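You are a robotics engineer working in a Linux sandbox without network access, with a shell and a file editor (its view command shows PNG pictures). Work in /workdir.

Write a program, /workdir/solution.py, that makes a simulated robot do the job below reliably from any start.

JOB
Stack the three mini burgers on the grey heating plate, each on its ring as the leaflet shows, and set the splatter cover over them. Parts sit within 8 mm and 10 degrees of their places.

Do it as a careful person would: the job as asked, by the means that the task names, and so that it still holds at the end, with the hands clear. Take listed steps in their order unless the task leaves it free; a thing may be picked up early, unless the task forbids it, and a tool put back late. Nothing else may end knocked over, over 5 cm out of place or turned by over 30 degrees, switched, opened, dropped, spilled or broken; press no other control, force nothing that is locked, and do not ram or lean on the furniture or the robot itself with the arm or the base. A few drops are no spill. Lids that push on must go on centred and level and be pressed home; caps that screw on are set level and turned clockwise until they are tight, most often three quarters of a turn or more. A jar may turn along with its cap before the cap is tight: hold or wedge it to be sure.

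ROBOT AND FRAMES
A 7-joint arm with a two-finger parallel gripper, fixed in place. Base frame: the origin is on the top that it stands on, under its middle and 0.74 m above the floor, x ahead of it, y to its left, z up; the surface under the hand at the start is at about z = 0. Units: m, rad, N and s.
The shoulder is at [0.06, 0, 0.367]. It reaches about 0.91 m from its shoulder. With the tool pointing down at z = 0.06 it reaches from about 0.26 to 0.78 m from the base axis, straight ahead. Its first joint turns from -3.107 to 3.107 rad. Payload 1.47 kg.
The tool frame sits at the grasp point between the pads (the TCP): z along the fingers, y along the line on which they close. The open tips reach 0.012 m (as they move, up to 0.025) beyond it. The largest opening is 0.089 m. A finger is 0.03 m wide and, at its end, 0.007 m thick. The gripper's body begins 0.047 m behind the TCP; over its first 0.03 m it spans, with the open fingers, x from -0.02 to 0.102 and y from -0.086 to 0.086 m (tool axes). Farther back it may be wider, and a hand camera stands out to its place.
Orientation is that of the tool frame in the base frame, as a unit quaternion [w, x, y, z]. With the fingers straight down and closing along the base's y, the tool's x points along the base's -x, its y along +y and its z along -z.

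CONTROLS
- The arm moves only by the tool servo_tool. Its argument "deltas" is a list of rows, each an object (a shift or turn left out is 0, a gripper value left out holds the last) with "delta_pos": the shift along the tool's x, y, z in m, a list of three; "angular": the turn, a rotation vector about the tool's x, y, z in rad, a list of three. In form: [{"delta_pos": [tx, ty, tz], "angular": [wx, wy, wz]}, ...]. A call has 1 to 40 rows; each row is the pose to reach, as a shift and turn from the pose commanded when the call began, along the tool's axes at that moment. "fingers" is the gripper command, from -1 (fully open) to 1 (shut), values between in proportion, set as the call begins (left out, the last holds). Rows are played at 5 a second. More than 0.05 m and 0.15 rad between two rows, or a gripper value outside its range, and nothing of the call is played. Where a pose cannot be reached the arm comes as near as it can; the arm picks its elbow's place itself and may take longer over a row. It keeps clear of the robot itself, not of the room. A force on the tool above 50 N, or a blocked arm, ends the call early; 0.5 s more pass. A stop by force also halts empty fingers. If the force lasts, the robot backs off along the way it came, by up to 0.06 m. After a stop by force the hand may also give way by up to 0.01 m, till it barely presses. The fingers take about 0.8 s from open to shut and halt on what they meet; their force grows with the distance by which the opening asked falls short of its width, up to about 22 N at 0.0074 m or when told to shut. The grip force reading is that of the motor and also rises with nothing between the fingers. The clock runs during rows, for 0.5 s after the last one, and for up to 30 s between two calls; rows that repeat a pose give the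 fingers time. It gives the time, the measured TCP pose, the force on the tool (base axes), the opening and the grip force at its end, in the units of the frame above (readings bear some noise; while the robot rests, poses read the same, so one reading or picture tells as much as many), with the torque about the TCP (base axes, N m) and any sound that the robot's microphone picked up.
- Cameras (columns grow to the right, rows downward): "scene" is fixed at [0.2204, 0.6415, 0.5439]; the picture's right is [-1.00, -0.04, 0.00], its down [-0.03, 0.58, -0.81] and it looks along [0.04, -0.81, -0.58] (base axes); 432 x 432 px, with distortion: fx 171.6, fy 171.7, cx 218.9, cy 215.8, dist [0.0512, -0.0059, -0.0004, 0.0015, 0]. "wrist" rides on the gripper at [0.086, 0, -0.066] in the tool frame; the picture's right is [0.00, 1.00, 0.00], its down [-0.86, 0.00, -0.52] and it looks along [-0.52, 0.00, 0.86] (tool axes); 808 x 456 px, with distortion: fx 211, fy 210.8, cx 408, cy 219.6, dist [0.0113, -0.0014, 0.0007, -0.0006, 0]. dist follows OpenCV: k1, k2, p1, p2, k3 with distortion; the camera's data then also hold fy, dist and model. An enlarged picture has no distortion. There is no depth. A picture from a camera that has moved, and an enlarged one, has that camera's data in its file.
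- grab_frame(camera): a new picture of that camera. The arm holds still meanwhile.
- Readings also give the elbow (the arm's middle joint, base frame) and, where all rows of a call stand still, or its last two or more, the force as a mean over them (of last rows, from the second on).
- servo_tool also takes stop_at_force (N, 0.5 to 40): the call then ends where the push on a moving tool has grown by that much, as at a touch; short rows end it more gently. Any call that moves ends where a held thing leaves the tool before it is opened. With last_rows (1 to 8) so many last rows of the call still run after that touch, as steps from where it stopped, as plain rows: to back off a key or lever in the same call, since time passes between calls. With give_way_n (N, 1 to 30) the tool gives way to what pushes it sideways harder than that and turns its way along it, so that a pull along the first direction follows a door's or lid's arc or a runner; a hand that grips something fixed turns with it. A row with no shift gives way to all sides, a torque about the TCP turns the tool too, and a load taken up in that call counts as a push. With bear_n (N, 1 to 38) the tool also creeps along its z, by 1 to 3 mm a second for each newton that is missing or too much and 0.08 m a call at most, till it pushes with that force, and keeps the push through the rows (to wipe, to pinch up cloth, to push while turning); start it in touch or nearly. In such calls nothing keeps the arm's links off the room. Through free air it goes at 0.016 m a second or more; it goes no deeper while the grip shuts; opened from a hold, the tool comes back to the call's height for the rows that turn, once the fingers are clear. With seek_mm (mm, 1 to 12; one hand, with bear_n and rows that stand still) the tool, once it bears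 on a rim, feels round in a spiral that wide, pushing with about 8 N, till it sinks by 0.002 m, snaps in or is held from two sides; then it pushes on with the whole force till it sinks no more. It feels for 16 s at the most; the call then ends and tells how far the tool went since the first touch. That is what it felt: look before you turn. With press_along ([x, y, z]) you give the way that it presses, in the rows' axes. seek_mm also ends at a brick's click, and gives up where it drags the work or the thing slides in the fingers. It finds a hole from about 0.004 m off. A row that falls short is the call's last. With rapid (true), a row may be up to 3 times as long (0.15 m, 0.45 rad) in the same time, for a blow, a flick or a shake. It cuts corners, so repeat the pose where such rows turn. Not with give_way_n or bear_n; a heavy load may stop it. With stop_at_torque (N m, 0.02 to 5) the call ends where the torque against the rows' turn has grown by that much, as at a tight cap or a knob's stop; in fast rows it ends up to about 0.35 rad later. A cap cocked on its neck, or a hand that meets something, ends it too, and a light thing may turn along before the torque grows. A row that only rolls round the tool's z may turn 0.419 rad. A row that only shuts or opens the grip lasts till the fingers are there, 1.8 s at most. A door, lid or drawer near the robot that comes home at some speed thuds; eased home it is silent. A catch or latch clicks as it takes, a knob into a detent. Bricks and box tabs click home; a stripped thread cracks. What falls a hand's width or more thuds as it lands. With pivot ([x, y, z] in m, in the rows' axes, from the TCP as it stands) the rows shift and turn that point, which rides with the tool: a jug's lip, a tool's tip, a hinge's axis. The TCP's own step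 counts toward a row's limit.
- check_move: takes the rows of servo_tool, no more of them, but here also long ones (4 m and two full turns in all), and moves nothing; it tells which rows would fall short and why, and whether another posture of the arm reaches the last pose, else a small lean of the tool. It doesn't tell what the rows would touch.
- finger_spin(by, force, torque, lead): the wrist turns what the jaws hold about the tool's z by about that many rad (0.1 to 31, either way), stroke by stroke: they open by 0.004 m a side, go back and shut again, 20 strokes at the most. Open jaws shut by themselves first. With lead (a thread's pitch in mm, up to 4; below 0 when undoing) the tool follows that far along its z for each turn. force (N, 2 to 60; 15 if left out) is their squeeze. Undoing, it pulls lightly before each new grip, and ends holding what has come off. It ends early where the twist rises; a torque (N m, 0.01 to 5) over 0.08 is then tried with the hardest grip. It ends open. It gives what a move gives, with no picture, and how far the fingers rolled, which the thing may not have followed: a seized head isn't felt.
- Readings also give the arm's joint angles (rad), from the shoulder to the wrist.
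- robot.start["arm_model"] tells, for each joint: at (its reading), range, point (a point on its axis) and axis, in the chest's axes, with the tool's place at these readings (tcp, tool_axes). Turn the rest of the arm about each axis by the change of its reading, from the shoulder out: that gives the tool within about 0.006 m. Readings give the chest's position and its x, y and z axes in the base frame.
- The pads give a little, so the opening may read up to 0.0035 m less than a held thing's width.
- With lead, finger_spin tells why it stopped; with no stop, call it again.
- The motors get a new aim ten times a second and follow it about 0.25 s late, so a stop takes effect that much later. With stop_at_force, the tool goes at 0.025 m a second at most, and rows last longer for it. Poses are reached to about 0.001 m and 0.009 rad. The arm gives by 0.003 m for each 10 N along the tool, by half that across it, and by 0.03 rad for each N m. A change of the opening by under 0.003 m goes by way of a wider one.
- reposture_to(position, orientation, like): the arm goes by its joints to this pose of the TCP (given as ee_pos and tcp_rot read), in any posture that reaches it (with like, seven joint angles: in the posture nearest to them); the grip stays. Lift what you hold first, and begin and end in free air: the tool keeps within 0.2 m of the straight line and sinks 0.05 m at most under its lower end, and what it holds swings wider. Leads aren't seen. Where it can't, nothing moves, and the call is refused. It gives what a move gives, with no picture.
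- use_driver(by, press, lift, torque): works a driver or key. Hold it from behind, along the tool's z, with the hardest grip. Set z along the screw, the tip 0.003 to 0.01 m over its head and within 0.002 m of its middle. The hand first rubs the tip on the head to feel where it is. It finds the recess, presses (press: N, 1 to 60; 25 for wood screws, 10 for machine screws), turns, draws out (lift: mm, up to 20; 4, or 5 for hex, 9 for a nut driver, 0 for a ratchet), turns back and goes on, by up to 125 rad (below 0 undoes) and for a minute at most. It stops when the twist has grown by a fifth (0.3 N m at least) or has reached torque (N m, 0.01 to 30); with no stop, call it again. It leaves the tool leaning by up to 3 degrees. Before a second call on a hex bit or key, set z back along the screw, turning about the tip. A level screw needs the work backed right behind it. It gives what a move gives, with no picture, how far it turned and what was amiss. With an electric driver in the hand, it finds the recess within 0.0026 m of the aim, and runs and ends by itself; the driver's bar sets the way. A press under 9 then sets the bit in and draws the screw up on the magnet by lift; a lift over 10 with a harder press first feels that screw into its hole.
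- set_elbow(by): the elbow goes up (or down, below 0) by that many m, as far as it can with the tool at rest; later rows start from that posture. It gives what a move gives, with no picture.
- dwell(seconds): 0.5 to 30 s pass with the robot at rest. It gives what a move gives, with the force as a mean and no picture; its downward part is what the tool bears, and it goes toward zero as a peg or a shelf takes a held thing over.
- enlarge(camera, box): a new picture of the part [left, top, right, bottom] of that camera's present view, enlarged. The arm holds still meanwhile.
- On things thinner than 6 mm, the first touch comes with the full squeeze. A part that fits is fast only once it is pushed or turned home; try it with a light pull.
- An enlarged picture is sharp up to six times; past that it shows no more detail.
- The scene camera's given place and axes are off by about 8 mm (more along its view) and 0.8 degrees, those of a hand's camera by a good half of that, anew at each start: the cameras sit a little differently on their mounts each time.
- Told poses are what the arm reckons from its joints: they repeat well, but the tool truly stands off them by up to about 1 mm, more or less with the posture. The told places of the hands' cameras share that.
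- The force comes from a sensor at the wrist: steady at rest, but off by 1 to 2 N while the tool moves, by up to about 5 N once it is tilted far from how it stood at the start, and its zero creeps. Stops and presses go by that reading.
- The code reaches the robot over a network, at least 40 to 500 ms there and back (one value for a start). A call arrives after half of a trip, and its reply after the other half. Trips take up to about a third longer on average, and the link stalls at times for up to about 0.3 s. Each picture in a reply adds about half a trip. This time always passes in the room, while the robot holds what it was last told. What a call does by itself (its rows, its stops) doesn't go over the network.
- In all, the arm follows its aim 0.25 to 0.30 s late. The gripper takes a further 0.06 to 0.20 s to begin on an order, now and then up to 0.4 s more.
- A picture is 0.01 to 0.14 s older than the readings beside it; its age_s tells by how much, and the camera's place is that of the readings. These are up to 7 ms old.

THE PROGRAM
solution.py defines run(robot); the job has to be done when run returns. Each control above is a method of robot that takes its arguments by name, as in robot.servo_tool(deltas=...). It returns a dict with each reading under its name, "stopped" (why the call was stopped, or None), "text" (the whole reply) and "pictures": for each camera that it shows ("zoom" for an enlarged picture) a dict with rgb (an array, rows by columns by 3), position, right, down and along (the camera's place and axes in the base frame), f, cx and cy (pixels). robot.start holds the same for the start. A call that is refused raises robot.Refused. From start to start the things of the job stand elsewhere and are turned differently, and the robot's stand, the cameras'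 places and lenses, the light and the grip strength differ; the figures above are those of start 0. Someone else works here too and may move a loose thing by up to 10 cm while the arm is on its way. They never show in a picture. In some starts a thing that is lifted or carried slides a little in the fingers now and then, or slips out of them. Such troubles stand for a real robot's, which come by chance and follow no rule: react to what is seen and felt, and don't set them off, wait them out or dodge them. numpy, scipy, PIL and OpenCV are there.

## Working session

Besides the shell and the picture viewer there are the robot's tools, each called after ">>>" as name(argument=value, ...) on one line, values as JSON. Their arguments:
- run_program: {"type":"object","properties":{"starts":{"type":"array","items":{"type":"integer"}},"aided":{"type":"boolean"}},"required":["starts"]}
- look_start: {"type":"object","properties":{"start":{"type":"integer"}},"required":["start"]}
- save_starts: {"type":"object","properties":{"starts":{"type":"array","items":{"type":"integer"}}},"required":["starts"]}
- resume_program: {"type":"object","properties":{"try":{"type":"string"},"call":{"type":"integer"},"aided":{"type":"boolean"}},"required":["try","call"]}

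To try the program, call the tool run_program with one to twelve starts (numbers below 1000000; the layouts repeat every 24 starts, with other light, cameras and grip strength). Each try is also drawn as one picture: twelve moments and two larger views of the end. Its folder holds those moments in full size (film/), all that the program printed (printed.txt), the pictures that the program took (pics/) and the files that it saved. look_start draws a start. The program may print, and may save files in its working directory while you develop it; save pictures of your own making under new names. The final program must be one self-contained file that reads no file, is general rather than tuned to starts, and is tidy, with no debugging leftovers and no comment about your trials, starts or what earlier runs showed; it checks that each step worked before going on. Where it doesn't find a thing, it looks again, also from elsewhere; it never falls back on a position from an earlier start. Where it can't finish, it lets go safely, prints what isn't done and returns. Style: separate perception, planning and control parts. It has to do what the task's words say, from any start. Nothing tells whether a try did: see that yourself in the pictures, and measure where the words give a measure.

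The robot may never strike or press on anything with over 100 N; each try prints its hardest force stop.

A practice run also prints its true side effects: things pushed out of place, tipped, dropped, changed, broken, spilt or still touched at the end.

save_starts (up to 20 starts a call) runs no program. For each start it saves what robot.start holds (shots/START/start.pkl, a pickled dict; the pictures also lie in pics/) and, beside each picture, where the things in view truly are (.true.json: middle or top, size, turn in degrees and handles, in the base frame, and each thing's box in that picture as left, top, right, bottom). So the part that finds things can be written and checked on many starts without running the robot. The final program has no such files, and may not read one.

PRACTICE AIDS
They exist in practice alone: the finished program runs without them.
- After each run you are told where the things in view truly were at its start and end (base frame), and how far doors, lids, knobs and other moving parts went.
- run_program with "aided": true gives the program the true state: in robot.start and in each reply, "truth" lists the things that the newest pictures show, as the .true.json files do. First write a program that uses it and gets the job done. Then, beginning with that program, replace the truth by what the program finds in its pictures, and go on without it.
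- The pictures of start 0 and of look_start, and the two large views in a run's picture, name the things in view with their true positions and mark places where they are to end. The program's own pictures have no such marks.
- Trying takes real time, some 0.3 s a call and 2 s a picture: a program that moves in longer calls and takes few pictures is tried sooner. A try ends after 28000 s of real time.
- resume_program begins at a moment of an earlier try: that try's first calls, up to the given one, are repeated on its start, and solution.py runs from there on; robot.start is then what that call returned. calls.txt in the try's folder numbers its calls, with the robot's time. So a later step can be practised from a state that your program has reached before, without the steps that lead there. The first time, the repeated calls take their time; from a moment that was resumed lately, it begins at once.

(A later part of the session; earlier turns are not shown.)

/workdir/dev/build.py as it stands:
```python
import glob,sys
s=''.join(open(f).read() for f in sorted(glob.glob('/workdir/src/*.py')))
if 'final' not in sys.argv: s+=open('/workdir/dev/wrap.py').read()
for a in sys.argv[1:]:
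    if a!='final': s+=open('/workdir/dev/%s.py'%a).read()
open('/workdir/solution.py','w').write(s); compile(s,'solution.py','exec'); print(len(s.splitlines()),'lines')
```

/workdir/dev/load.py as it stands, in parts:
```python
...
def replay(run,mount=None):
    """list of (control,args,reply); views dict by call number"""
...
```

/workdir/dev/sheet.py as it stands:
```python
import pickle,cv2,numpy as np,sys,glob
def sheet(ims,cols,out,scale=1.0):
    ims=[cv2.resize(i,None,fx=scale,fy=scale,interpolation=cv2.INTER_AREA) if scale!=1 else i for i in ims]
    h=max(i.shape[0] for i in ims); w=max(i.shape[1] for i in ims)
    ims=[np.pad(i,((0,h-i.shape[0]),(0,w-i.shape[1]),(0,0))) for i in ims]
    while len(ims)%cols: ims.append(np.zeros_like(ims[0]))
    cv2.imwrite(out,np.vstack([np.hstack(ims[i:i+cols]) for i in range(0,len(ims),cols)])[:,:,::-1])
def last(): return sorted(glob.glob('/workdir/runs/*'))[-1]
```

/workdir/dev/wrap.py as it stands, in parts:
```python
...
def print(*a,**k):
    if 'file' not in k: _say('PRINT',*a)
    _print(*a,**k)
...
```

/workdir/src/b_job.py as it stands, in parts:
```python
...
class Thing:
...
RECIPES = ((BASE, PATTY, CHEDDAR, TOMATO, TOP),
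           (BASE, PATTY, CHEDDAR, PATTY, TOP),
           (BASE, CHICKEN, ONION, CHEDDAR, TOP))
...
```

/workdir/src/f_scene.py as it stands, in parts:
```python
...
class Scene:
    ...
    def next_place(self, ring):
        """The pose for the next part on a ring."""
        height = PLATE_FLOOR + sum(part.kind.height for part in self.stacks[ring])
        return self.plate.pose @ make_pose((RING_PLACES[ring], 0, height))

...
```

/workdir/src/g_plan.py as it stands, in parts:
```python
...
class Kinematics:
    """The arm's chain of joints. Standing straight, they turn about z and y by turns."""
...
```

```bash
cd /workdir && cat src/i_steps.py
```

```text
# =============================================================================
# The job's steps
# =============================================================================

SURVEY_BEARINGS = np.array([-1.4, -0.7, 0.0, 0.7, 1.4])
SEATING_OFFSETS = ((0, 0, 0, 0), (0, 0.0025, 0, 0), (0, -0.0025, 0, 0), (0.0025, 0, 0, 0),
                   (-0.0025, 0, 0, 0), (0, 0, 0, 0.018), (0, 0, 0, -0.018))
LOADED_ROLL = 0.6
MOST_MOVES, MOST_TROUBLES_IN_A_ROW = 60, 7


class Job:
    """Surveys the table, builds the burgers layer by layer and covers them."""

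    def __init__(self, robot):
        self.arm, self.scene = Arm(robot), Scene()
        self.planner = Planner(Kinematics(robot.start), self.scene)
        self.load = None
        self.settings = Counter()       # how often a part was set on each (ring, layer)
        self.doubted = []               # the places that have seemed to have moved
        self.covered = False

    # ---- Moving about ----

    def go(self, goal):
        """Brings the hand to a pose through free air. A pose that led to a bump is given up."""
        try:
            arrived = self.head_for(goal)
        except Bump:
            self.planner.shun(goal, np.inf)
            self.arm.slide(self.planner.way_out(self.arm.tool, self.arm.opening, self.load))
            raise
        if not arrived:
            self.planner.shun(goal)
            raise Trouble("the hand does not get where it should")

    def head_for(self, goal):
        """Tries straight ways and routes to a pose. Tells whether the hand got there."""
        arm, planner = self.arm, self.planner
        for attempt in range(6):
            posture = planner.kinematics.solve(goal, arm.joints)
            if posture is None:
                break
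            near = difference(arm.tool, goal)[0] < 0.16 and is_like(posture, arm.joints)
            if near and attempt != 1 \
                    and planner.line_is_clear(arm.tool, goal, arm.opening, self.load):
                arrived = arm.slide(goal)
            else:
                route = planner.route(arm.joints, goal, arm.opening, self.load)
                arrived = route is not None and self.travel(route)
                if not arrived and (attempt or route is None):
                    arm.slide(planner.way_out(arm.tool, arm.opening, self.load))
            self.check_load()
            if arrived:
                return True
        return False

    def travel(self, route):
        """Moves the joints straight from posture to posture. Tells whether the hand got there.

        The arm takes wide turns, and with a load also rolls of the wrist, only in stages.
        Where it refuses a stage, or has strayed into a posture from which that is not safe,
        the tool slides along the way that was planned.
        """
        arm, planner, chain = self.arm, self.planner, self.planner.kinematics.chain
        postures = [arm.joints]
        for goal in route:
            change = np.abs(goal - postures[-1])
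            stages = int(max(change[0], change[4] / LOADED_ROLL if self.load else 0)) + 1
            postures += list(np.linspace(postures[-1], goal, stages + 1)[1:])
        for start, goal in zip(postures, postures[1:]):
            tool = chain(goal)[0]
            least = planner.least_room(arm.tool, tool, arm.opening, self.load)
            if not (planner.sweep_is_clear(arm.joints, goal, arm.opening, self.load, least)
                    and arm.swing(tool, goal)):
                way = np.linspace(start, goal, int(np.abs(goal - start).max() / 0.3) + 2)[1:]
                if not all(arm.slide(chain(joints)[0]) for joints in way):
                    return False
            self.check_load()
            if not arm.is_at(tool, 0.008):
                return False
        return True

    def look_from(self, poses):
        """Views from those of the poses that the hand can get to."""
        planner, views = self.planner, []
        for pose in poses:
            if planner.room(pose, self.arm.opening) > 0.02 and planner.strain(pose) < np.inf:
                with suppress(Trouble):
                    self.go(pose)
                    views.append(self.arm.look())
        return views

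    def look_round(self, radius, z, lean, twist=0.0):
        """Views from a row of bearings, beginning at the nearer end."""
        bearings = SURVEY_BEARINGS[::-1] if bearing_of(self.arm.tool) > 0 else SURVEY_BEARINGS
        return self.look_from(hand_out(bearing, radius, z, lean, twist) for bearing in bearings)

    def look_at_plate(self, count=4):
        """Views of the plate from different sides and heights."""
        poses = []
        for along, z, twist, lean in ((0.0, 0.23, 0.0, 0.3), (0.06, 0.17, -1.6, 0.0),
                                      (0.0, 0.16, 0.0, 0.0), (-0.06, 0.17, 1.6, 0.0))[:count]:
            spot = self.scene.plate.pose @ make_pose((along, 0, 0))
            radius = max(np.linalg.norm(spot[:2, 3] - SHOULDER), 0.26 + 0.25 * lean)
            poses.append(hand_out(bearing_of(spot), radius, z, lean, twist))
        return self.look_from(poses)

    # ---- Finding things ----

    def survey(self):
        """Finds all things anew. The first time, it also calibrates the camera."""
        arm, scene = self.arm, self.scene
        first = not arm.camera.calibrated
        arm.set_fingers(WIDEST_OPENING)
        if first:
            self.go(hand_out(bearing_of(arm.tool), 0.44, 0.39, 0.45))
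        views = self.look_round(0.44, 0.39, 0.45)
        if len(views) < 2:
            raise Trouble("the table cannot be surveyed")
        if first:
            arm.camera.balance(views)
            scene.plate = Thing(PLATE, sight_plate(scene, views))
            read_furniture(scene, views)
            read_cover(scene, views)
        views += self.measure_plate(views, calibrate=first)
        arm.camera.calibrated = True
        read_furniture(scene, views)
        read_cover(scene, views)
        complete = read_parts(scene, views)
        while self.drop_disturbed(views):
            complete = read_parts(scene, views)
        for radius, z, lean, twist in ((0.28, 0.24, 0.0, -1.5), (0.58, 0.36, 0.5, 0.0)):
            if not complete:
                views += self.look_round(radius, z, lean, twist)
                complete = read_parts(scene, views)

    def measure_plate(self, wide_views, calibrate=False):
        """Measures the plate's pose, given views from afar. Returns the close views it took."""
        scene = self.scene
        if not calibrate:
            rough = sight_plate(scene, wide_views)
            turn = wrap(yaw_of(rough) - yaw_of(scene.plate.pose), np.pi)
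            scene.move_plate(level_pose(*rough[:3, 3], yaw_of(scene.plate.pose) + turn))
        views = self.look_at_plate()
        if len(views) < 2:
            raise Trouble("the plate cannot be seen from near")
        fit = fit_plate(views + wide_views, scene.plate.pose, calibrate)
        if fit.support < FOUND:
            raise Trouble("the plate's outline does not fit")
        scene.move_plate(read_dots(views, fit.pose) if calibrate else fit.pose)
        return views

    def drop_disturbed(self, views):
        """Takes the top parts that are no longer in their places off the burgers' lists."""
        scene, disturbed = self.scene, False
        if scene.plate.heights(scene.cover.pose[None, :3, 3])[0]:
            return False
        for ring, stack in enumerate(scene.stacks):
            if not stack:
                continue
            top = Thing(stack[-1].kind, stack[-1].pose)
            if any(ground_distance(top.pose, part.pose) < 0.055 for part in scene.loose):
                continue
            nearest = best_views(scene, views, top, 2)
            if refit(scene, top, nearest, but=stack[-1]):
                moved = ground_distance(top.pose, scene.next_place(ring)) > MOST_OFFSET
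            else:
                moved = all(is_gone(scene, top, view) for view in nearest)
            if moved:
                stack.pop()
                disturbed = True
        return disturbed

    def check_place(self, view, goal):
        """Raises a Trouble if a view shows that the plate or the burger under a goal has moved.

        A place that a survey has confirmed since it was doubted is not doubted again.
        """
        confirmed = any(difference(place, goal)[0] < 0.002 for place in self.doubted)
        if not confirmed and has_moved(self.scene, goal, view, self.load):
            self.doubted.append(goal)
            raise Trouble("the plate or a burger is not where it was")

    def find(self, thing, views):
        """Corrects a part's or the cover's pose from close views. Tells whether it is there."""
        if thing.kind is not COVER:
            return refit(self.scene, thing, views)
        pose = locate_cover(self.scene, views, thing.pose)
        if pose is not None:
            thing.pose = pose
        return pose is not None

    # ---- Handling a thing ----

    def plan_grip(self, thing, goal, near=None):
        grip = self.planner.grip(thing, goal, near)
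        if grip is None:
            raise Trouble(f"there is no way to grip the {thing.kind.name}")
        return grip

    def approach(self, thing, goal):
        """Brings the open hand just above a thing, looking twice on the way. Returns the grip."""
        arm, kind = self.arm, thing.kind
        for _ in range(3):
            grip = self.plan_grip(thing, goal)
            self.go(self.planner.viewpoint(grip, arm.opening))
            far = arm.look()
            follow_parts(self.scene, far)
            if not self.find(thing, [far]):
                break
            if thing.kind is not kind:
                raise Lost(f"the {kind.name} lies the other way up")
            if ground_distance(thing.pose, arm.tool) > 0.13:
                continue
            grip = self.plan_grip(thing, goal, grip)
            arm.set_fingers(kind.width + SPARE_OPENING)
            self.go(backed(grip, ABOVE))
            close, before = arm.look(), thing.pose
            if not self.find(thing, [close]):
                self.planner.shun(grip)
                follow_parts(self.scene, close)
            elif ground_distance(thing.pose, before) < 0.006 and self.find(thing, [far, close]) \
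                    and thing.kind is kind:
                return self.plan_grip(thing, goal, grip)
        raise Trouble(f"the {kind.name} is not where it was")

    def pick(self, thing, grip):
        """Grips a thing, lifts it and checks that it came along."""
        arm, kind = self.arm, thing.kind
        self.go(backed(grip, ABOVE))
        short = arm.feel_to(grip)
        if short > 0.004:
            self.planner.shun(grip)
            arm.slide(backed(grip, HOVER))
            raise Trouble(f"a finger met something at the {kind.name}")
        arm.squeeze(kind.width - kind.squeeze)
        in_hand = inverse(arm.tool) @ thing.pose
        in_hand[1, 3] = 0.0
        self.load = Load(thing, in_hand)
        try:
            self.check_load()
            self.carry(backed(grip, HOVER))
        except Lost:
            self.planner.shun(grip)
            raise

    def check_load(self):
        """Raises a Trouble if the fingers have lost their load."""
        if self.load is not None and not self.arm.holds():
            name = self.load.thing.kind.name
            self.let_go()
            raise Lost(f"the {name} is not in the hand")

    def carry(self, goal):
        """Takes the load a short, straight way."""
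        for _ in range(3):
            arrived = self.arm.slide(goal)
            self.check_load()
            if arrived:
                return
        self.planner.shun(goal)
        raise Trouble("the hand does not get where it should")

    def look_at_load(self):
        """Looks how the load sits in the hand, and returns the view."""
        self.check_load()
        view = self.arm.look()
        self.load.pose = locate_held(view, self.load.thing.kind, self.load.pose)
        return view

    def let_go(self):
        """Opens the hand and notes its load as lying under it."""
        arm, thing = self.arm, self.load.thing
        pose = arm.tool @ self.load.pose
        arm.set_fingers(thing.kind.width + SPARE_OPENING)
        foot = COVER.outline[COVER.outline[:, 2] == 0] if thing.kind is COVER else np.zeros((1, 3))
        height = np.median(self.scene.ground(transform(pose, foot), but=thing))
        thing.pose, self.load = level_pose(*pose[:2, 3], height, yaw_of(pose)), None

    def plan_set_down(self, goal, near=None):
        tool = self.planner.set_down(self.load, goal, near)[1]
        if tool is None:
            raise Trouble(f"there is no way to set the {self.load.thing.kind.name} down")
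        return tool

    def put(self, goal):
        """Carries the load to a goal, sets it down gently and returns a view from above."""
        arm, thing = self.arm, self.load.thing
        tool = self.plan_set_down(goal)
        height = COVER_HOVER if thing.kind is COVER else HOVER
        self.go(raised(tool, height))
        view = self.look_at_load()
        self.check_place(view, goal)
        tool = self.plan_set_down(goal, tool)
        if thing.kind is COVER:
            self.carry(raised(tool, height))
        self.lower(tool)
        self.let_go()
        arm.slide(raised(arm.tool, HOVER))
        return arm.look()

    def lower(self, tool):
        """Lowers the load till it rests. A cover that meets the plate's rim is tried aside."""
        cover = self.load.thing.kind is COVER
        place = tool @ self.load.pose
        tries = [(offset, 0.004) for offset in SEATING_OFFSETS if cover] + [((0, 0, 0, 0), 0.012)]
        for offset, allowed in tries:
            aim = place @ level_pose(*offset) @ inverse(self.load.pose)
            self.carry(raised(aim, 0.018))
            if self.feel_down(raised(aim, 0.0003)) < allowed:
                return
            self.carry(raised(aim, 0.018))
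        self.planner.shun(tool)
        self.carry(raised(tool, COVER_HOVER if cover else HOVER))
        raise Trouble(f"the {self.load.thing.kind.name} met something on its way down")

    def feel_down(self, goal):
        """Feels the load's way to a goal. Tells how far it stayed short."""
        for _ in range(4):
            short = self.arm.feel_to(goal)
            if short < 0.001 or not self.arm.load_stirred():
                break
            self.check_load()
        return short

    def transfer(self, thing, goal):
        """Moves a thing to a goal and looks where it came to lie."""
        grip = self.approach(thing, goal)
        if self.adopt(thing):
            self.arm.slide(backed(self.arm.tool, 0.02))
            return
        self.pick(thing, grip)
        view = self.put(goal)
        if not self.find(thing, [view]):
            raise Lost(f"the {thing.kind.name} is not where it was set down")
        self.adopt(thing)

    def turn_over(self, bun):
        """Grips an upturned bun from one side, swings the hand level and lets it tip upright."""
        arm, planner = self.arm, self.planner
        self.approach(bun, None)
        grip, tipping = planner.steep_grip(bun), planner.tipping_pose(bun)
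        if grip is None or tipping is None:
            raise Trouble("there is no room to turn the bun over")
        self.pick(bun, grip)
        self.go(raised(tipping, HOVER))
        self.feel_down(tipping)
        self.let_go()
        bun.kind = TOP
        arm.set_fingers(WIDEST_OPENING)
        arm.slide(raised(arm.tool, 0.08))

    # ---- The burgers and the cover ----

    def open_rings(self):
        """The rings that still lack their part of the leaflet's present step."""
        stacks = self.scene.stacks
        layer = min(map(len, stacks))
        return [ring for ring, recipe in enumerate(RECIPES)
                if len(stacks[ring]) == layer < len(recipe)]

    def upturned_buns(self):
        return [part for part in self.scene.loose if part.kind is UPTURNED]

    def adopt(self, thing):
        """Counts a thing as done if it sits well in a place that waits for it."""
        scene = self.scene
        if thing.kind is COVER:
            seat = raised(scene.plate.pose, PLATE_FLOOR)
            self.covered = sits_at(thing, seat, 0.004, np.pi)
            return self.covered
        for ring in self.open_rings():
            stack = scene.stacks[ring]
            tolerance = min(0.003 + 0.001 * self.settings[ring, len(stack)], MOST_OFFSET - 0.001)
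            if RECIPES[ring][len(stack)] is thing.kind \
                    and sits_at(thing, scene.next_place(ring), tolerance, np.pi / 2):
                scene.loose.remove(thing)
                stack.append(thing)
                return True
        return False

    def next_move(self):
        """The next part to move and its goal. What lies astray on the plate goes first."""
        scene, planner = self.scene, self.planner
        strays = [part for part in scene.loose if scene.lies_on_plate(part)]
        moves = [(part, ring) for ring in self.open_rings() for part in strays or scene.loose
                 if part.kind is RECIPES[ring][len(scene.stacks[ring])]
                 and all(ground_distance(other.pose, scene.next_place(ring)) > 0.062
                         for other in strays if other is not part)]
        moves.sort(key=lambda move: ground_distance(move[0].pose, scene.next_place(move[1])))
        for part, ring in moves:
            if planner.grip(part, scene.next_place(ring)) is not None:
                self.settings[ring, len(scene.stacks[ring])] += 1
                return part, scene.next_place(ring)
        needed = strays + [part for part, _ in moves] + self.upturned_buns()
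        spots = [part.pose for part in needed] + [scene.next_place(ring) for _, ring in moves]
        in_the_way = [other for spot in spots for other in scene.loose + [scene.cover]
                      if other.distance(spot[None, :3, 3])[0] < 0.11]
        return self.clearing_move(dict.fromkeys(needed + in_the_way))

    def clearing_move(self, things):
        """The first of these things that can be moved to a freer place, and that place."""
        planner = self.planner
        for thing in things:
            places = planner.parking_places(thing)
            if places and ground_distance(places[0], thing.pose) > 0.02 \
                    and planner.grip(thing) is not None:
                for place in places:
                    if planner.grip(thing, place) is not None:
                        return thing, place
        raise Trouble("no part for the next step can be found or gripped")

    def step(self):
        """Does the next move of the job."""
        buns = [bun for bun in self.upturned_buns() if self.planner.steep_grip(bun) is not None]
        if buns:
            self.turn_over(buns[0])
        elif self.open_rings():
            self.transfer(*self.next_move())
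        elif self.drop_disturbed(self.look_at_plate(1)):
            raise Trouble("a burger has been disturbed")
        else:
            self.transfer(self.scene.cover, raised(self.scene.plate.pose, PLATE_FLOOR))

    def unload(self):
        """Sets down whatever the hand still holds, where it does no harm."""
        if self.load is None:
            return
        thing = self.load.thing
        for place in [thing.pose] + self.planner.parking_places(thing):
            try:
                if self.load is not None:
                    self.put(place)
            except Trouble as trouble:
                print(f"Setting down failed: {trouble}.")
        if self.load is not None:
            with suppress(Trouble):
                self.arm.feel_to(raised(self.arm.tool, -0.1))
            self.let_go()

    def withdraw(self):
        """Takes the empty hand well above the table."""
        try:
            self.go(hand_out(bearing_of(self.arm.tool), 0.4, 0.32, 0.2))
        except Trouble:
            with suppress(Trouble):
                self.arm.slide(raised(self.arm.tool, 0.1))

    def work(self):
        """Works till the cover is on, surveying the table anew after a trouble."""
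        surveyed, troubles = False, 0
        for _ in range(MOST_MOVES):
            try:
                if not surveyed:
                    self.survey()
                    surveyed = True
                self.step()
                troubles = 0
            except Trouble as trouble:
                print(f"Trouble: {trouble}.")
                troubles += 1
                surveyed = surveyed and isinstance(trouble, Lost)
                self.unload()
            if self.covered or troubles == MOST_TROUBLES_IN_A_ROW:
                break
        self.withdraw()

    def report(self):
        if self.covered:
            print("Done: the three burgers are stacked and covered.")
            return
        for ring, (recipe, stack) in enumerate(zip(RECIPES, self.scene.stacks), 1):
            lacking = ", ".join(kind.name for kind in recipe[len(stack):])
            if lacking:
                print(f"Not done: burger {ring} lacks {lacking}.")
        print("Not done: the cover is not in its place.")


def sits_at(thing, place, tolerance, period):
    """Whether a thing lies level at a place, and turned to it if it is not round."""
    turn = wrap(yaw_of(thing.pose) - yaw_of(place), period)
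    return (ground_distance(thing.pose, place) < tolerance and tilt_of(thing.pose) < 0.08
            and abs(thing.pose[2, 3] - place[2, 3]) < 0.003
            and (abs(turn) < 0.09 or not (thing.kind.square or thing.kind is COVER)))


def run(robot):
    job = Job(robot)
    job.work()
    job.report()
```

```bash
cd /workdir && cat dev/wrap.py dev/exp_flip.py dev/load.py dev/ed.py; cat dev/simplan.py
```

```text
# ---- dev logging ----
import pickle as _pk, time as _tm, traceback as _tb
_LOG=[]; _STATE={'t':0,'truth':None}
_NM={'mini bun base':BASE,'mini bun top':TOP,'mini patty':PATTY,'chicken fillet':CHICKEN,'onion ring':ONION,'tomato slice':TOMATO,'cheddar square':CHEDDAR,'heating plate':PLATE,'splatter cover':COVER}
_f=open('dev.txt','w')
def _say(*a): print('%6.1f'%_STATE['t'],*a,file=_f,flush=True)
_print=print
def print(*a,**k):
    if 'file' not in k: _say('PRINT',*a)
    _print(*a,**k)
class _Proxy:
    def __init__(s,r): s.r=r; s.start=r.start; s.Refused=r.Refused; _LOG.append(('start',{},_strip(r.start)))
    def __getattr__(s,n):
        def f(**k):
            try: rep=getattr(s.r,n)(**k)
            except s.r.Refused as e: _LOG.append((n,k,str(e))); _say('REFUSED',n,e); raise
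            _LOG.append((n,k,_strip(rep))); _STATE['t']=rep.get('time_s',_STATE['t']); _STATE['n']=len(_LOG)-1
            if rep.get('truth'): _STATE['truth']=rep['truth']
            if rep.get('stopped') or rep.get('sound'): _say('#%d STOP'%(len(_LOG)-1),n,rep.get('stopped'),rep.get('sound'),rep.get('wrist_force'))
            return rep
        return f
def _strip(rep):
    d=dict(rep); d['pictures']={k:dict(p,rgb=cv2.imencode('.png',np.asarray(p['rgb']),[16,1])[1]) for k,p in (rep.get('pictures') or {}).items()}; return d
def _err(kind,pose):
    T=[t for t in _STATE['truth'] or [] if _NM.get(t['name']) is (TOP if kind is UPTURNED else kind)]
    c=transform(pose,(0,0,kind.height/2)); s='at %s tilt %.0f'%(c.round(4),np.degrees(tilt_of(pose)))
    if T:
        t=min(T,key=lambda t:np.linalg.norm(c-t['centre'])); s+=' ERR %s true tilt %s'%(((c-t['centre'])*1000).round(1),t['tilt'])
        if kind.square or kind in (COVER,PLATE): s+=' yawerr %.1f'%np.degrees(wrap(yaw_of(pose)-np.radians(t['yaw']),np.pi/2))
    return s
_fo=fit_outline
def fit_outline(*a,**k):
    f=_fo(*a,**k); _STATE.setdefault('fits',[]).append(f); return f
def _sup(pose):
    F=_STATE.pop('fits',[]); m=[f for f in F if pose is not None and np.allclose(f.pose,pose,atol=1e-6)]
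    return ('sup %.2f sight %.2f'%(m[-1].support,m[-1].sight)) if m else 'sups %s'%[round(f.support,2) for f in F[-5:]]
def _hook(name,after):
    o=getattr(Job,name)
    def g(self,*a,**k):
        _STATE.pop('fits',None)
        try: r=o(self,*a,**k)
        except Trouble: _say('#%s'%_STATE.get('n'),name,'raised',_sup(None)); raise
        after(self,r,*a,**k); return r
    setattr(Job,name,g)
_hook('find',lambda s,r,t,v: _say('#%d find'%_STATE['n'],t.kind.name,len(v),r,_err(t.kind,t.pose),_sup(t.pose if r else None)))
_hook('look_at_load',lambda s,r: _say('#%d held'%_STATE['n'],(s.load.pose[:3,3]*1000).round(1),'w',s.arm.opening,'g',s.arm.reading['grip_force'],_err(s.load.thing.kind,s.arm.tool@s.load.pose),_sup(s.arm.tool@s.load.pose)))
_hook('next_move',lambda s,r: _say('MOVE',r[0].kind.name,r[0].pose[:3,3].round(3),'->',r[1][:3,3].round(4)))
_hook('approach',lambda s,r,t,g: _say('grip twist %.2f lean %.2f'%(twist_of(r),np.arcsin((inverse(t.pose)@r)[2,0])),'in hand',((inverse(r)@t.pose)[:3,3]*1000).round(1)))
_og=Arm.squeeze
def _g(s,o):
    _og(s,o); _say('squeeze %.4f'%o,s.opening,s.reading['grip_force'])
Arm.squeeze=_g
_of=Arm.feel_to
def _ft(s,g):
    r=_of(s,g)
    if r: _say('short %.4f'%r)
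    return r
Arm.feel_to=_ft
_hook('let_go',lambda s,r: _say('let go twist %.2f'%twist_of(s.arm.tool),s.arm.joints.round(2),s.arm.reading['wrist_force']))
_hook('adopt',lambda s,r,t: r and _say('adopted',t.kind.name))
_hm=has_moved
def has_moved(scene,goal,view,load):
    _STATE.pop('fits',None); r=_hm(scene,goal,view,load); F=_STATE.pop('fits',[])
    if F:
        b=min([scene.plate]+[s[-1] for s in scene.stacks if s],key=lambda t:difference(t.pose,F[-1].pose)[0])
        _say('place',r,b.kind.name,((F[-1].pose-b.pose)[:2,3]*1000).round(1),'turn %.3f sup %.2f sight %.2f'%(difference(F[-1].pose,b.pose)[1],F[-1].support,F[-1].sight))
    return r
_hook('survey',lambda s,r: _say('SURVEY',len(s.scene.loose),'plate',_err(PLATE,s.scene.plate.pose),'mount',s.arm.camera.mount[:3,3].round(4),turn_of(s.arm.camera.mount).round(4)))
def _dump(s,r):
    _STATE['ns']=_STATE.get('ns',0)+1
    _pk.dump([(t.kind.name,t.pose) for t in s.scene.things()]+[('table',s.scene.table)],open('scene%d.pkl'%_STATE['ns'],'wb'))
_hook('survey',_dump)
_run=run
def run(robot):
    try: _run(_Proxy(robot))
    except Exception: _say(_tb.format_exc()); raise
    finally: _say('cpu',_tm.process_time()); _pk.dump(_LOG,open('replay.pkl','wb'))
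_hook('turn_over',lambda s,r,b: _say('#%d TURNED'%_STATE['n'],b.pose[:3,3].round(3)))

def _work(self):
    arm,K=self.arm,self.planner.kinematics
    def sw(tool,q,tag):
        t0=arm.reading['time_s']; a=arm.joints; ok=arm.swing(tool,q)
        _say('FLIP',tag,'ok' if ok else 'NO','from',a.round(2),'like',q.round(2),'got',arm.joints.round(2),'dt %.1f'%(arm.reading['time_s']-t0)); return ok
    def fam(tool,q5):
        P=K.postures(tool); return P[np.abs(P[:,4]-q5).argmin()] if len(P) else None
    seed=int(abs(arm.joints[0])*1e3)%3
    self.go(hand_out(bearing_of(arm.tool), 0.44, 0.39, 0.45))
    b=(-0.9,0.0,0.9)[seed]
    for r,z in ((.3,.3),(.36,.3),(.42,.3),(.3,.2),(.36,.2),(.42,.2),(.26,.2),(.22,.2)):
      for tw,sg in ((0,1),(0,-1),(1.5,1),(1.5,-1),(-1.5,1),(-1.5,-1)):
        T=hand_out(b,r,z)@level_pose(0,0,0,tw)
        N,F=fam(T,0),fam(T,sg*2.8)
        if N is None or abs(F[4]-sg*2.8)>.3: _say('none',r,z,tw,sg); continue
        tag='r%.2f z%.2f tw%.1f sg%d'%(r,z,tw,sg)
        if abs(N[4])<.5: sw(T,N,'toN '+tag)
        if sw(T,F,'NF '+tag) and abs(N[4])<.5:
            if not sw(T,N,'FN '+tag):
                for q5 in np.linspace(F[4],0,5)[1:]: sw(T,fam(T,q5),'stepFN '+tag)
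        elif abs(arm.joints[4])<1:
            for q5 in np.linspace(0,F[4],5)[1:]: sw(T,fam(T,q5),'stepNF '+tag)
            for q5 in np.linspace(F[4],0,5)[1:]: sw(T,fam(T,q5),'stepFN '+tag)
Job.work=_work; Job.report=lambda s: None
"""exec all of src/*.py into one namespace; helpers for logs"""
import sys,glob,pickle,json,os,time
sys.path.insert(0,'/workdir/dev')
for _f in sorted(glob.glob('/workdir/src/*.py')): exec(compile(open(_f).read(),_f,'exec'))
from sheet import sheet
np.set_printoptions(precision=4,suppress=True,linewidth=170)
def qpose(p,q):
    T=np.eye(4); T[:3,:3]=Rotation.from_quat([q[1],q[2],q[3],q[0]]).as_matrix(); T[:3,3]=p; return T
NAMES={'mini bun base':BASE,'mini bun top':TOP,'mini patty':PATTY,'chicken fillet':CHICKEN,'onion ring':ONION,'tomato slice':TOMATO,'cheddar square':CHEDDAR,'heating plate':PLATE,'splatter cover':COVER,'bun board':BUN_BOARD,'fillings board':FILLING_BOARD,'leaflet':LEAFLET}
def true_thing(t):
    k=NAMES.get(t['name'])
    if k is None: return None
    c=t['centre']; z=c[2]-k.height/2 if k in PARTS else (0 if c[2]-t['size'][2]/2<0.002 else c[2]-t['size'][2]/2)
    if k in PARTS and t['tilt']==0:
        for s in (0,.006,.01,.018): 
            if abs(z-s)<.0008: z=s
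    T=level_pose(c[0],c[1],z,np.radians(t['yaw']))
    if k is LEAFLET: T=T@make_pose((0,-0.096,0))
    th=Thing(k,T); th.tilt=t['tilt']; th.centre=np.array(c); return th
def old_log(d):
    for p,m,ref in pickle.load(open('/workdir/dev/ds.pkl','rb')):
        if d in p:
            L=pickle.load(open('/workdir/'+p,'rb')); cam=Camera(); cam.mount=make_pose(m[:3],m[3:]); V=[]
            for q in L:
                v=View(cam,q,qpose(q['ee'],q['rot']),q['width']); v.tag=q['tag']; v.truth=[x for x in map(true_thing,q['truth'] or []) if x]; V.append(v)
            cam.balance([v for v in V if v.tag=='survey']); return V
OLD=['009_start0/','009_start7/','009_start10/','009_start20/','009_start22/','006_start0/','008_start0/']
def u8(v,gain=1.0): return np.clip(v.rgb*gain,0,255).astype(np.uint8)
def crop(v,centre,half=0.045,size=260,draw=(),dots=(),gain=1.2):
    c,d=v.project(np.array([centre])); c=c[0]; h=half*v.focus[0]/d[0]; s=size/2/h
    im=cv2.warpAffine(u8(v,gain),np.array([[s,0,size/2-s*c[0]],[0,s,size/2-s*c[1]]]),(size,size),flags=cv2.INTER_CUBIC)
    for P,col in draw:
        uv=((v.project(P)[0]-c)*s+size/2); cv2.polylines(im,[cv2.convexHull(np.clip(uv*8,-1e6,1e6).astype(np.int32))],True,col,1,cv2.LINE_AA,3)
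    for uv,col in dots:
        for p in (uv-c)*s+size/2: cv2.circle(im,(int(p[0]),int(p[1])),1,col,-1)
    return im
import re
def replay(run,mount=None):
    """list of (control,args,reply); views dict by call number"""
    d=sorted(glob.glob('/workdir/runs/%s*'%run))[0] if not run.startswith('/') else run
    L=pickle.load(open(d+'/replay.pkl','rb')); cam=Camera()
    if mount is None:
        m=re.search(r'mount \[(.*?)\] \[(.*?)\]',open(d+'/dev.txt').read())
        if m: cam.mount=make_pose([float(x) for x in m[1].split()],[float(x) for x in m[2].split()])
    else: cam.mount=mount
    class Lazy(dict):
        def __missing__(s,i):
            rep=L[i][2]; p=dict(rep['pictures']['wrist']); p['rgb']=cv2.imdecode(p['rgb'],1)
            st=next(L[j][2] for j in range(i,-1,-1) if isinstance(L[j][2],dict) and 'ee_pos' in L[j][2])
            v=View(cam,p,qpose(st['ee_pos'],st['tcp_rot']),st['width']); v.n=i; v.state=st
            v.truth=[x for x in map(true_thing,rep.get('truth') or []) if x]; s[i]=v; return v
    V=Lazy(); V.ids=[i for i,(n,k,r) in enumerate(L) if n=='grab_frame']; V.cam=cam
    cam.balance([V[i] for i in V.ids[:5]]); cam.calibrated=True
    return L,V
def sub(f,*pairs):
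    p='/workdir/src/%s.py'%f; s=open(p).read()
    for a,b in zip(pairs[::2],pairs[1::2]):
        assert s.count(a)==1,(f,a,s.count(a)); s=s.replace(a,b)
    open(p,'w').write(s)
def cut(f,a,b,new):
    """replace from start of a up to start of b"""
    p='/workdir/src/%s.py'%f; s=open(p).read(); i=s.index(a); j=s.index(b,i+1) if b else len(s)
    open(p,'w').write(s[:i]+new+s[j:])
"""offline run of the job's planning with perfect perception. usage: simplan.py run-globs"""
exec(open('/workdir/dev/load.py').read())
KN={k.name:k for k in NAMES.values()}; KN['stand']=STAND; KN['upturned bun']=UPTURNED
def load_scene(d,n=1):
    sc=Scene()
    for name,pose in pickle.load(open(d+'/scene%d.pkl'%n,'rb')):
        if name=='table': sc.table=pose; continue
        t=Thing(KN[name],pose)
        if t.kind in PARTS+(UPTURNED,): sc.loose.append(t)
        elif t.kind is PLATE: sc.plate=t
        elif t.kind is COVER: sc.cover=t
        elif t.kind is LEAFLET: sc.leaflet=t
        elif t.kind is not STAND: sc.boards.append(t)
    sc.walls=walls_round(sc.table)
    return sc
class FakeArm:
    def __init__(s,K): s.K=K; s.tool=hand_out(0,.44,.39,.45); s.joints=K.solve(s.tool); s.opening=.089; s.reading={'stopped':None}; s.log=[]
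    def slide(s,g):
        q=s.K.solve(g,s.joints); s.tool=g
        if q is not None and not is_like(q,s.joints): s.log.append('X!')
        if q is None: s.log.append('X')
        else: s.joints=q; s.log.append('s')
        return True
    def feel_to(s,g): s.slide(g); return 0.0
    def swing(s,t,q): s.tool,s.joints=t,q; s.log.append('W'); return True
    def set_fingers(s,o): s.opening=o
    def squeeze(s,o): s.opening=o+.003
    def load_stirred(s): return False
    def is_at(s,p,t=.003): return True
    def holds(s): return True
    def look(s): return None
follow_parts=lambda *a: None; locate_held=lambda v,k,p: p
_wo=Planner.way_out
def _w(s,*a): print('   way out'); return _wo(s,*a)
Planner.way_out=_w
class Sim(Job):
    def find(s,t,v): return True
    def check_place(s,v,g): pass
    def drop_disturbed(s,v): return False
    def survey(s): raise SystemExit
    def approach(s,t,g):
        r=Job.approach(s,t,g); s.info='%-14s %s tilt %2.0f grip tw %5.2f ln %5.2f'%(t.kind.name,t.pose[:2,3].round(2),np.degrees(tilt_of(t.pose)),twist_of(r),np.arcsin((inverse(t.pose)@r)[2,0])); return r
    def let_go(s):
        s.info+=' | put tw %5.2f q %s'%(twist_of(s.arm.tool),s.arm.joints.round(1)); Job.let_go(s)
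def simulate(d,verbose):
    class R: start=pickle.load(open('/workdir/shots/0/start.pkl','rb'))
    j=Sim(R); j.scene=j.planner.scene=load_scene(d); j.arm=FakeArm(j.planner.kinematics); t00=time.time(); n=0; mx=0
    while not j.covered and n<30:
        t0=time.time(); j.arm.log=[]; n+=1; j.info=''
        try: j.step()
        except Trouble as e: print(os.path.basename(d),'move',n,'TROUBLE',e,j.info); return j
        if verbose: print(n,j.info,''.join(j.arm.log),'%.1fs'%(time.time()-t0))
        elif 'X' in j.arm.log: print('   unreachable',n,j.info,''.join(j.arm.log))
    print(os.path.basename(d),'moves',n,'covered',j.covered,'cpu %.0f'%(time.time()-t00)); return j
if sys.argv[0].endswith('simplan.py'):
    for a in sys.argv[1:]:
        for d in sorted(glob.glob('/workdir/runs/%s*'%a)):
            if os.path.exists(d+'/scene1.pkl'): simulate(d,'-v' in sys.argv)
```

```bash
cd /workdir && for r in 030_start219 030_start327 029_start327; do echo == $r; ls runs/$r; grep -n -E "TRIAL|TROUBLE|PRINT|SURVEY|STOP" runs/$r/dev.txt | cut -c1-170 | tail -14; tail -2 runs/$r/calls.txt | cut -c1-200; done; cat dev/t_flip.py | head -40
```

```text
== 030_start219
calls.txt
dev.txt
film
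film.png
pics
printed.txt
replay.pkl
scene1.pkl
scene2.pkl
scene3.pkl
scene4.pkl
solution.py
13: 105.9 SURVEY 15 plate at [0.2748 0.0616 0.0065] tilt 0 ERR [-0.2  0.6 -0.5] true tilt 0 yawerr 0.5 mount [ 0.     -0.0006 -0.0042] [0.0063 0.0045 0.0055]
21: 138.4 TROUBLE the bun top is not where it was
22: 168.3 SURVEY 15 plate at [0.2747 0.0617 0.0065] tilt 0 ERR [-0.3  0.7 -0.5] true tilt 0 yawerr 0.5 mount [ 0.     -0.0006 -0.0042] [0.0063 0.0045 0.0055]
31: 200.6 #123 STOP reposture_to the held thing left the tool; the commanded pose is now the measured one None [-1.1, 0.0, -0.2]
33: 207.2 TRIAL gap 0.0002 z0 23.7 k 1 LOST 1.2/7/0.8
34: 207.2 TROUBLE the bun top is not in the hand
35: 233.8 SURVEY 15 plate at [0.2748 0.0617 0.0065] tilt 0 ERR [-0.2  0.7 -0.5] true tilt 0 yawerr 0.5 mount [ 0.     -0.0006 -0.0042] [0.0063 0.0045 0.0055]
44: 272.0 TRIAL gap 0.0025 z0 23.6 k 6 held 0.0/1/0.7 -0.3/3/0.5 0.4/2/0.8
53: 298.1 #190 STOP reposture_to the held thing left the tool; the commanded pose is now the measured one None [4.1, -6.0, 0.1]
56: 310.1 TRIAL gap 0.0012 z0 23.4 k 6 held -0.0/1/1.5 2.4/2/1.7 3.1/3/1.6
67: 343.3 TRIAL gap 0.0002 z0 22.4 k 6 held 0.2/2/1.5 0.4/4/0.9 1.7/2/0.7
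78: 378.7 TRIAL gap 0.0025 z0 24.0 k 6 held -0.3/2/0.7 -0.2/3/0.7 2.1/1/1.3
89: 411.8 TRIAL gap 0.0012 z0 23.3 k 6 held 0.2/2/0.7 0.3/5/0.8 0.8/4/1.4
100: 449.3 TRIAL gap 0.0002 z0 22.7 k 6 held 0.2/3/1.2 0.5/5/0.9 1.0/5/1.8
310 457.5 s servo_tool
311 457.6 s grab_frame
== 030_start327
calls.txt
dev.txt
film
film.png
pics
printed.txt
replay.pkl
scene1.pkl
scene2.pkl
scene3.pkl
solution.py
1:  35.8 SURVEY 15 plate at [0.2818 0.1409 0.0065] tilt 0 ERR [-0.2 -0.1 -0.5] true tilt 0 yawerr 0.3 mount [-0.0024 -0.0001  0.0017] [-0.004  -0.0112  0.0086]
10:  76.6 TRIAL gap 0.0025 z0 25.1 k 6 held 0.4/1/0.8 0.2/3/1.4 0.2/4/0.5
20: 117.1 #68 STOP reposture_to the held thing left the tool; the commanded pose is now the measured one None [3.5, -2.6, 0.5]
22: 124.5 TRIAL gap 0.0012 z0 22.8 k 6 LOST 0.3/2/1.2 0.6/3/1.1
23: 124.5 TROUBLE the bun top is not in the hand
24: 177.4 SURVEY 15 plate at [0.2818 0.1407 0.0065] tilt 0 ERR [-0.2 -0.3 -0.5] true tilt 0 yawerr 0.4 mount [-0.0024 -0.0001  0.0017] [-0.004  -0.0112  0.0086]
32: 218.9 #125 STOP reposture_to the held thing left the tool; the commanded pose is now the measured one None [-0.3, 0.1, 0.1]
34: 226.3 TRIAL gap 0.0002 z0 22.5 k 5 LOST 0.1/1/1.0 0.4/3/0.7
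35: 226.3 TROUBLE the bun top is not in the hand
36: 280.8 SURVEY 15 plate at [0.2817 0.1408 0.0065] tilt 0 ERR [-0.3 -0.2 -0.5] true tilt 0 yawerr 0.4 mount [-0.0024 -0.0001  0.0017] [-0.004  -0.0112  0.0086]
159 280.8 s reposture_to
160 281.0 s grab_frame
== 029_start327
calls.txt
dev.txt
film
film.png
pics
printed.txt
replay.pkl
scene1.pkl
scene2.pkl
scene3.pkl
scene4.pkl
scene5.pkl
scene6.pkl
scene7.pkl
scene8.pkl
solution.py
189: 667.1 SURVEY 1 plate at [0.2819 0.1406 0.0065] tilt 0 ERR [-0.1 -0.4 -0.5] true tilt 0 yawerr 0.5 mount [-0.0026 -0.0001  0.0017] [-0.0046 -0.0101  0.0077]
193: 682.2 PRINT Trouble: there is no way to grip the bun top.
194: 728.0 SURVEY 1 plate at [0.2817 0.1406 0.0065] tilt 0 ERR [-0.3 -0.4 -0.5] true tilt 0 yawerr 0.5 mount [-0.0026 -0.0001  0.0017] [-0.0046 -0.0101  0.0077]
198: 742.9 PRINT Trouble: the bun top is not where it was.
199: 773.4 SURVEY 1 plate at [0.2818 0.1406 0.0065] tilt 0 ERR [-0.2 -0.4 -0.5] true tilt 0 yawerr 0.5 mount [-0.0026 -0.0001  0.0017] [-0.0046 -0.0101  0.0077]
203: 787.9 PRINT Trouble: there is no way to grip the bun top.
204: 835.2 SURVEY 1 plate at [0.2818 0.1405 0.0065] tilt 0 ERR [-0.2 -0.5 -0.5] true tilt 0 yawerr 0.5 mount [-0.0026 -0.0001  0.0017] [-0.0046 -0.0101  0.0077]
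208: 848.8 PRINT Trouble: there is no way to grip the bun top.
209: 897.0 SURVEY 1 plate at [0.2818 0.1404 0.0065] tilt 0 ERR [-0.2 -0.6 -0.5] true tilt 0 yawerr 0.5 mount [-0.0026 -0.0001  0.0017] [-0.0046 -0.0101  0.0077]
213: 912.3 PRINT Trouble: there is no way to grip the bun top.
214: 961.0 SURVEY 1 plate at [0.2818 0.1408 0.0065] tilt 0 ERR [-0.2 -0.2 -0.5] true tilt 0 yawerr 0.5 mount [-0.0026 -0.0001  0.0017] [-0.0046 -0.0101  0.0077]
219: 982.9 PRINT Trouble: there is no way to grip the bun top.
220:1006.6 PRINT Not done: burger 3 lacks bun top.
221:1006.6 PRINT Not done: the cover is not in its place.
506 983.1 s grab_frame
507 1006.6 s reposture_to
exec(open('/workdir/dev/simplan.py').read())
def err(part,v):
    T=[t for t in v.truth if t.kind is TOP]; c=transform(part.pose,(0,0,.012)); t=min(T,key=lambda t:np.linalg.norm(t.centre-c))
    return '%s at %s tilt %.0f | err %s true tilt %d'%(part.kind.name,c.round(3),np.degrees(tilt_of(part.pose)),((c-t.centre)*1e3).round(1),t.tilt)
ims=[]
for run,n,ids,close in (('030_start327',2,range(77,97),[]),('030_start327',3,range(134,152),[]),('030_start219',2,range(48,66),[]),('029_start327',2,range(331,349),[367,389,412,434])):
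    L,V=replay(run); sc=load_scene('/workdir/runs/'+run,n); views=[V[i] for i in V.ids if i in ids]
    if run[:3]=='029':
        for r in range(3): sc.stacks[r]=sorted([t for t in sc.loose if ground_distance(t.pose,sc.next_place(r))<0.02],key=lambda t:t.pose[2,3])
    print(run,read_parts(sc,views),len(views))
    for p in sc.loose:
        if p.kind in (TOP,UPTURNED): print('  ',err(p,views[2]))
        if p.kind is UPTURNED:
            row=[crop(v,transform(p.pose,(0,0,.012)),0.05,200,[(transform(p.pose,p.kind.outline),(0,255,255))]) for v in best_views(sc,views,p)]
            for i in V.ids:
                v=V[i]
                if i>ids[-1] and np.linalg.norm(v.tool[:3,3]-p.pose[:3,3])<0.17 and len(row)<7 and np.linalg.norm(min((t.centre for t in v.truth if t.kind is TOP),key=lambda c:np.linalg.norm(c-p.pose[:3,3]),default=np.zeros(3))[:2]-p.pose[:2,3])<0.015:
                    q=Thing(TOP,level_pose(*p.pose[:2,3]+.004,0)); r=refit(sc,q,[v],but=p); print('      view',i,r,err(q,v))
                    row.append(crop(v,transform(p.pose,(0,0,.012)),0.05,200,[(transform(q.pose,q.kind.outline),(0,255,255))]))
            ims.append(np.hstack(row+[row[0]*0]*(7-len(row))))
cv2.imwrite('/workdir/pics/v.png',np.vstack(ims)[...,::-1])
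```

```bash
cd /workdir && python - <<'E'
import pickle
L=pickle.load(open('runs/030_start327/replay.pkl','rb')); s=L[0][2]
print([k for k in s]); 
open('dev/exp_resume.py','w').write('''

# ---- resume: give the start its arm model, and seed the stacks ----
_MODEL=%r
_CHEST=%r
_kin=Kinematics.__init__
def _k(s,start):
    start=dict(start)
    if 'arm_model' not in start: start['arm_model']=_MODEL; start['chest position']=_CHEST
    _kin(s,start)
Kinematics.__init__=_k
'''%(s['arm_model'],s['chest position']))
print(s['arm_model'])
E
cat > dev/exp_seed.py <<'E'

_rp=read_parts
def read_parts(scene,views):
    if not any(scene.stacks):
        for ring,n in enumerate((5,5,4)):
            for kind in RECIPES[ring][:n]: scene.stacks[ring].append(Thing(kind,scene.next_place(ring)))
    return _rp(scene,views)
E
awk 'length>100{print FILENAME": "FNR}' src/*.py; python dev/build.py exp_resume; sed -n 45,52p runs/030_start219/calls.txt; sed -n 14,22p runs/030_start219/dev.txt | cut -c1-200
```

```text
['stopped', 'text', 'time_s', 'ee_pos', 'tcp_rot', 'wrist_force', 'torque', 'width', 'grip_force', 'joint angles', 'elbow', 'chest position', 'chest axes', 'truth', 'pictures', 'arm_model']
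{'at': [-0.88087, -0.29007, 0.36477, 2.30558, 0.11414, 1.11073, 2.56092], 'range': [[-3.05433, 3.05433], [-2.02458, 2.05949], [-3.05433, 3.05433], [-0.05236, 3.15905], [-3.05433, 3.05433], [-1.65806, 3.10669], [-3.05433, 3.05433]], 'point': [[0.06, 0.0, 0.0], [0.06, 0.0, 0.0], [0.0067, 0.0646, 0.2808], [0.051, 0.0403, 0.2948], [0.341, -0.1395, 0.2117], [0.341, -0.1395, 0.2117], [0.4045, -0.1812, 0.1147]], 'axis': [[0.0, 0.0, 1.0], [0.7713, 0.6365, 0.0], [-0.1821, 0.2206, 0.9582], [0.5029, 0.8583, -0.1021], [0.749, -0.4917, -0.4441], [0.5488, 0.8359, 0.0001], [0.0, 0.0001, -1.0]], 'slides': [False, False, False, False, False, False, False], 'tcp': [0.4045, -0.1812, -0.0351], 'tool_axes': [[-1.0, 0.0003, 0.0], [0.0003, 1.0, 0.0001], [0.0, 0.0001, -1.0]]}
2189 lines
45 78.3 s servo_tool
46 79.3 s servo_tool
47 81.8 s reposture_to
48 81.9 s grab_frame
49 84.4 s reposture_to
50 84.5 s grab_frame
51 86.5 s reposture_to
52 86.6 s grab_frame
 118.8 #67 find bun top 1 True at [0.472  0.292  0.0279] tilt 40 ERR [-1.  -3.  15.9] true tilt 0 sup 0.59 sight 1.00
 122.7 #71 find bun top 1 True at [0.4724 0.2954 0.0121] tilt 0 ERR [-0.6  0.4  0.1] true tilt 0 sup 0.86 sight 1.00
 126.1 #74 find bun top 1 True at [0.4701 0.2925 0.0331] tilt 41 ERR [-2.9 -2.5 21.1] true tilt 0 sup 0.55 sight 1.00
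 129.8 #78 find bun top 1 True at [0.4718 0.2956 0.0121] tilt 0 ERR [-1.2  0.6  0.1] true tilt 0 sup 0.86 sight 1.00
 134.0 #81 find bun top 1 True at [0.4705 0.2921 0.0332] tilt 41 ERR [-2.5 -2.9 21.2] true tilt 0 sup 0.52 sight 1.00
 138.4 #85 find bun top 1 True at [0.472  0.2959 0.0121] tilt 0 ERR [-1.   0.9  0.1] true tilt 0 sup 0.86 sight 1.00
 138.4 #85 approach raised sups []
 138.4 TROUBLE the bun top is not where it was
 168.3 SURVEY 15 plate at [0.2747 0.0617 0.0065] tilt 0 ERR [-0.3  0.7 -0.5] true tilt 0 yawerr 0.5 mount [ 0.     -0.0006 -0.0042] [0.0063 0.0045 0.0055]
```

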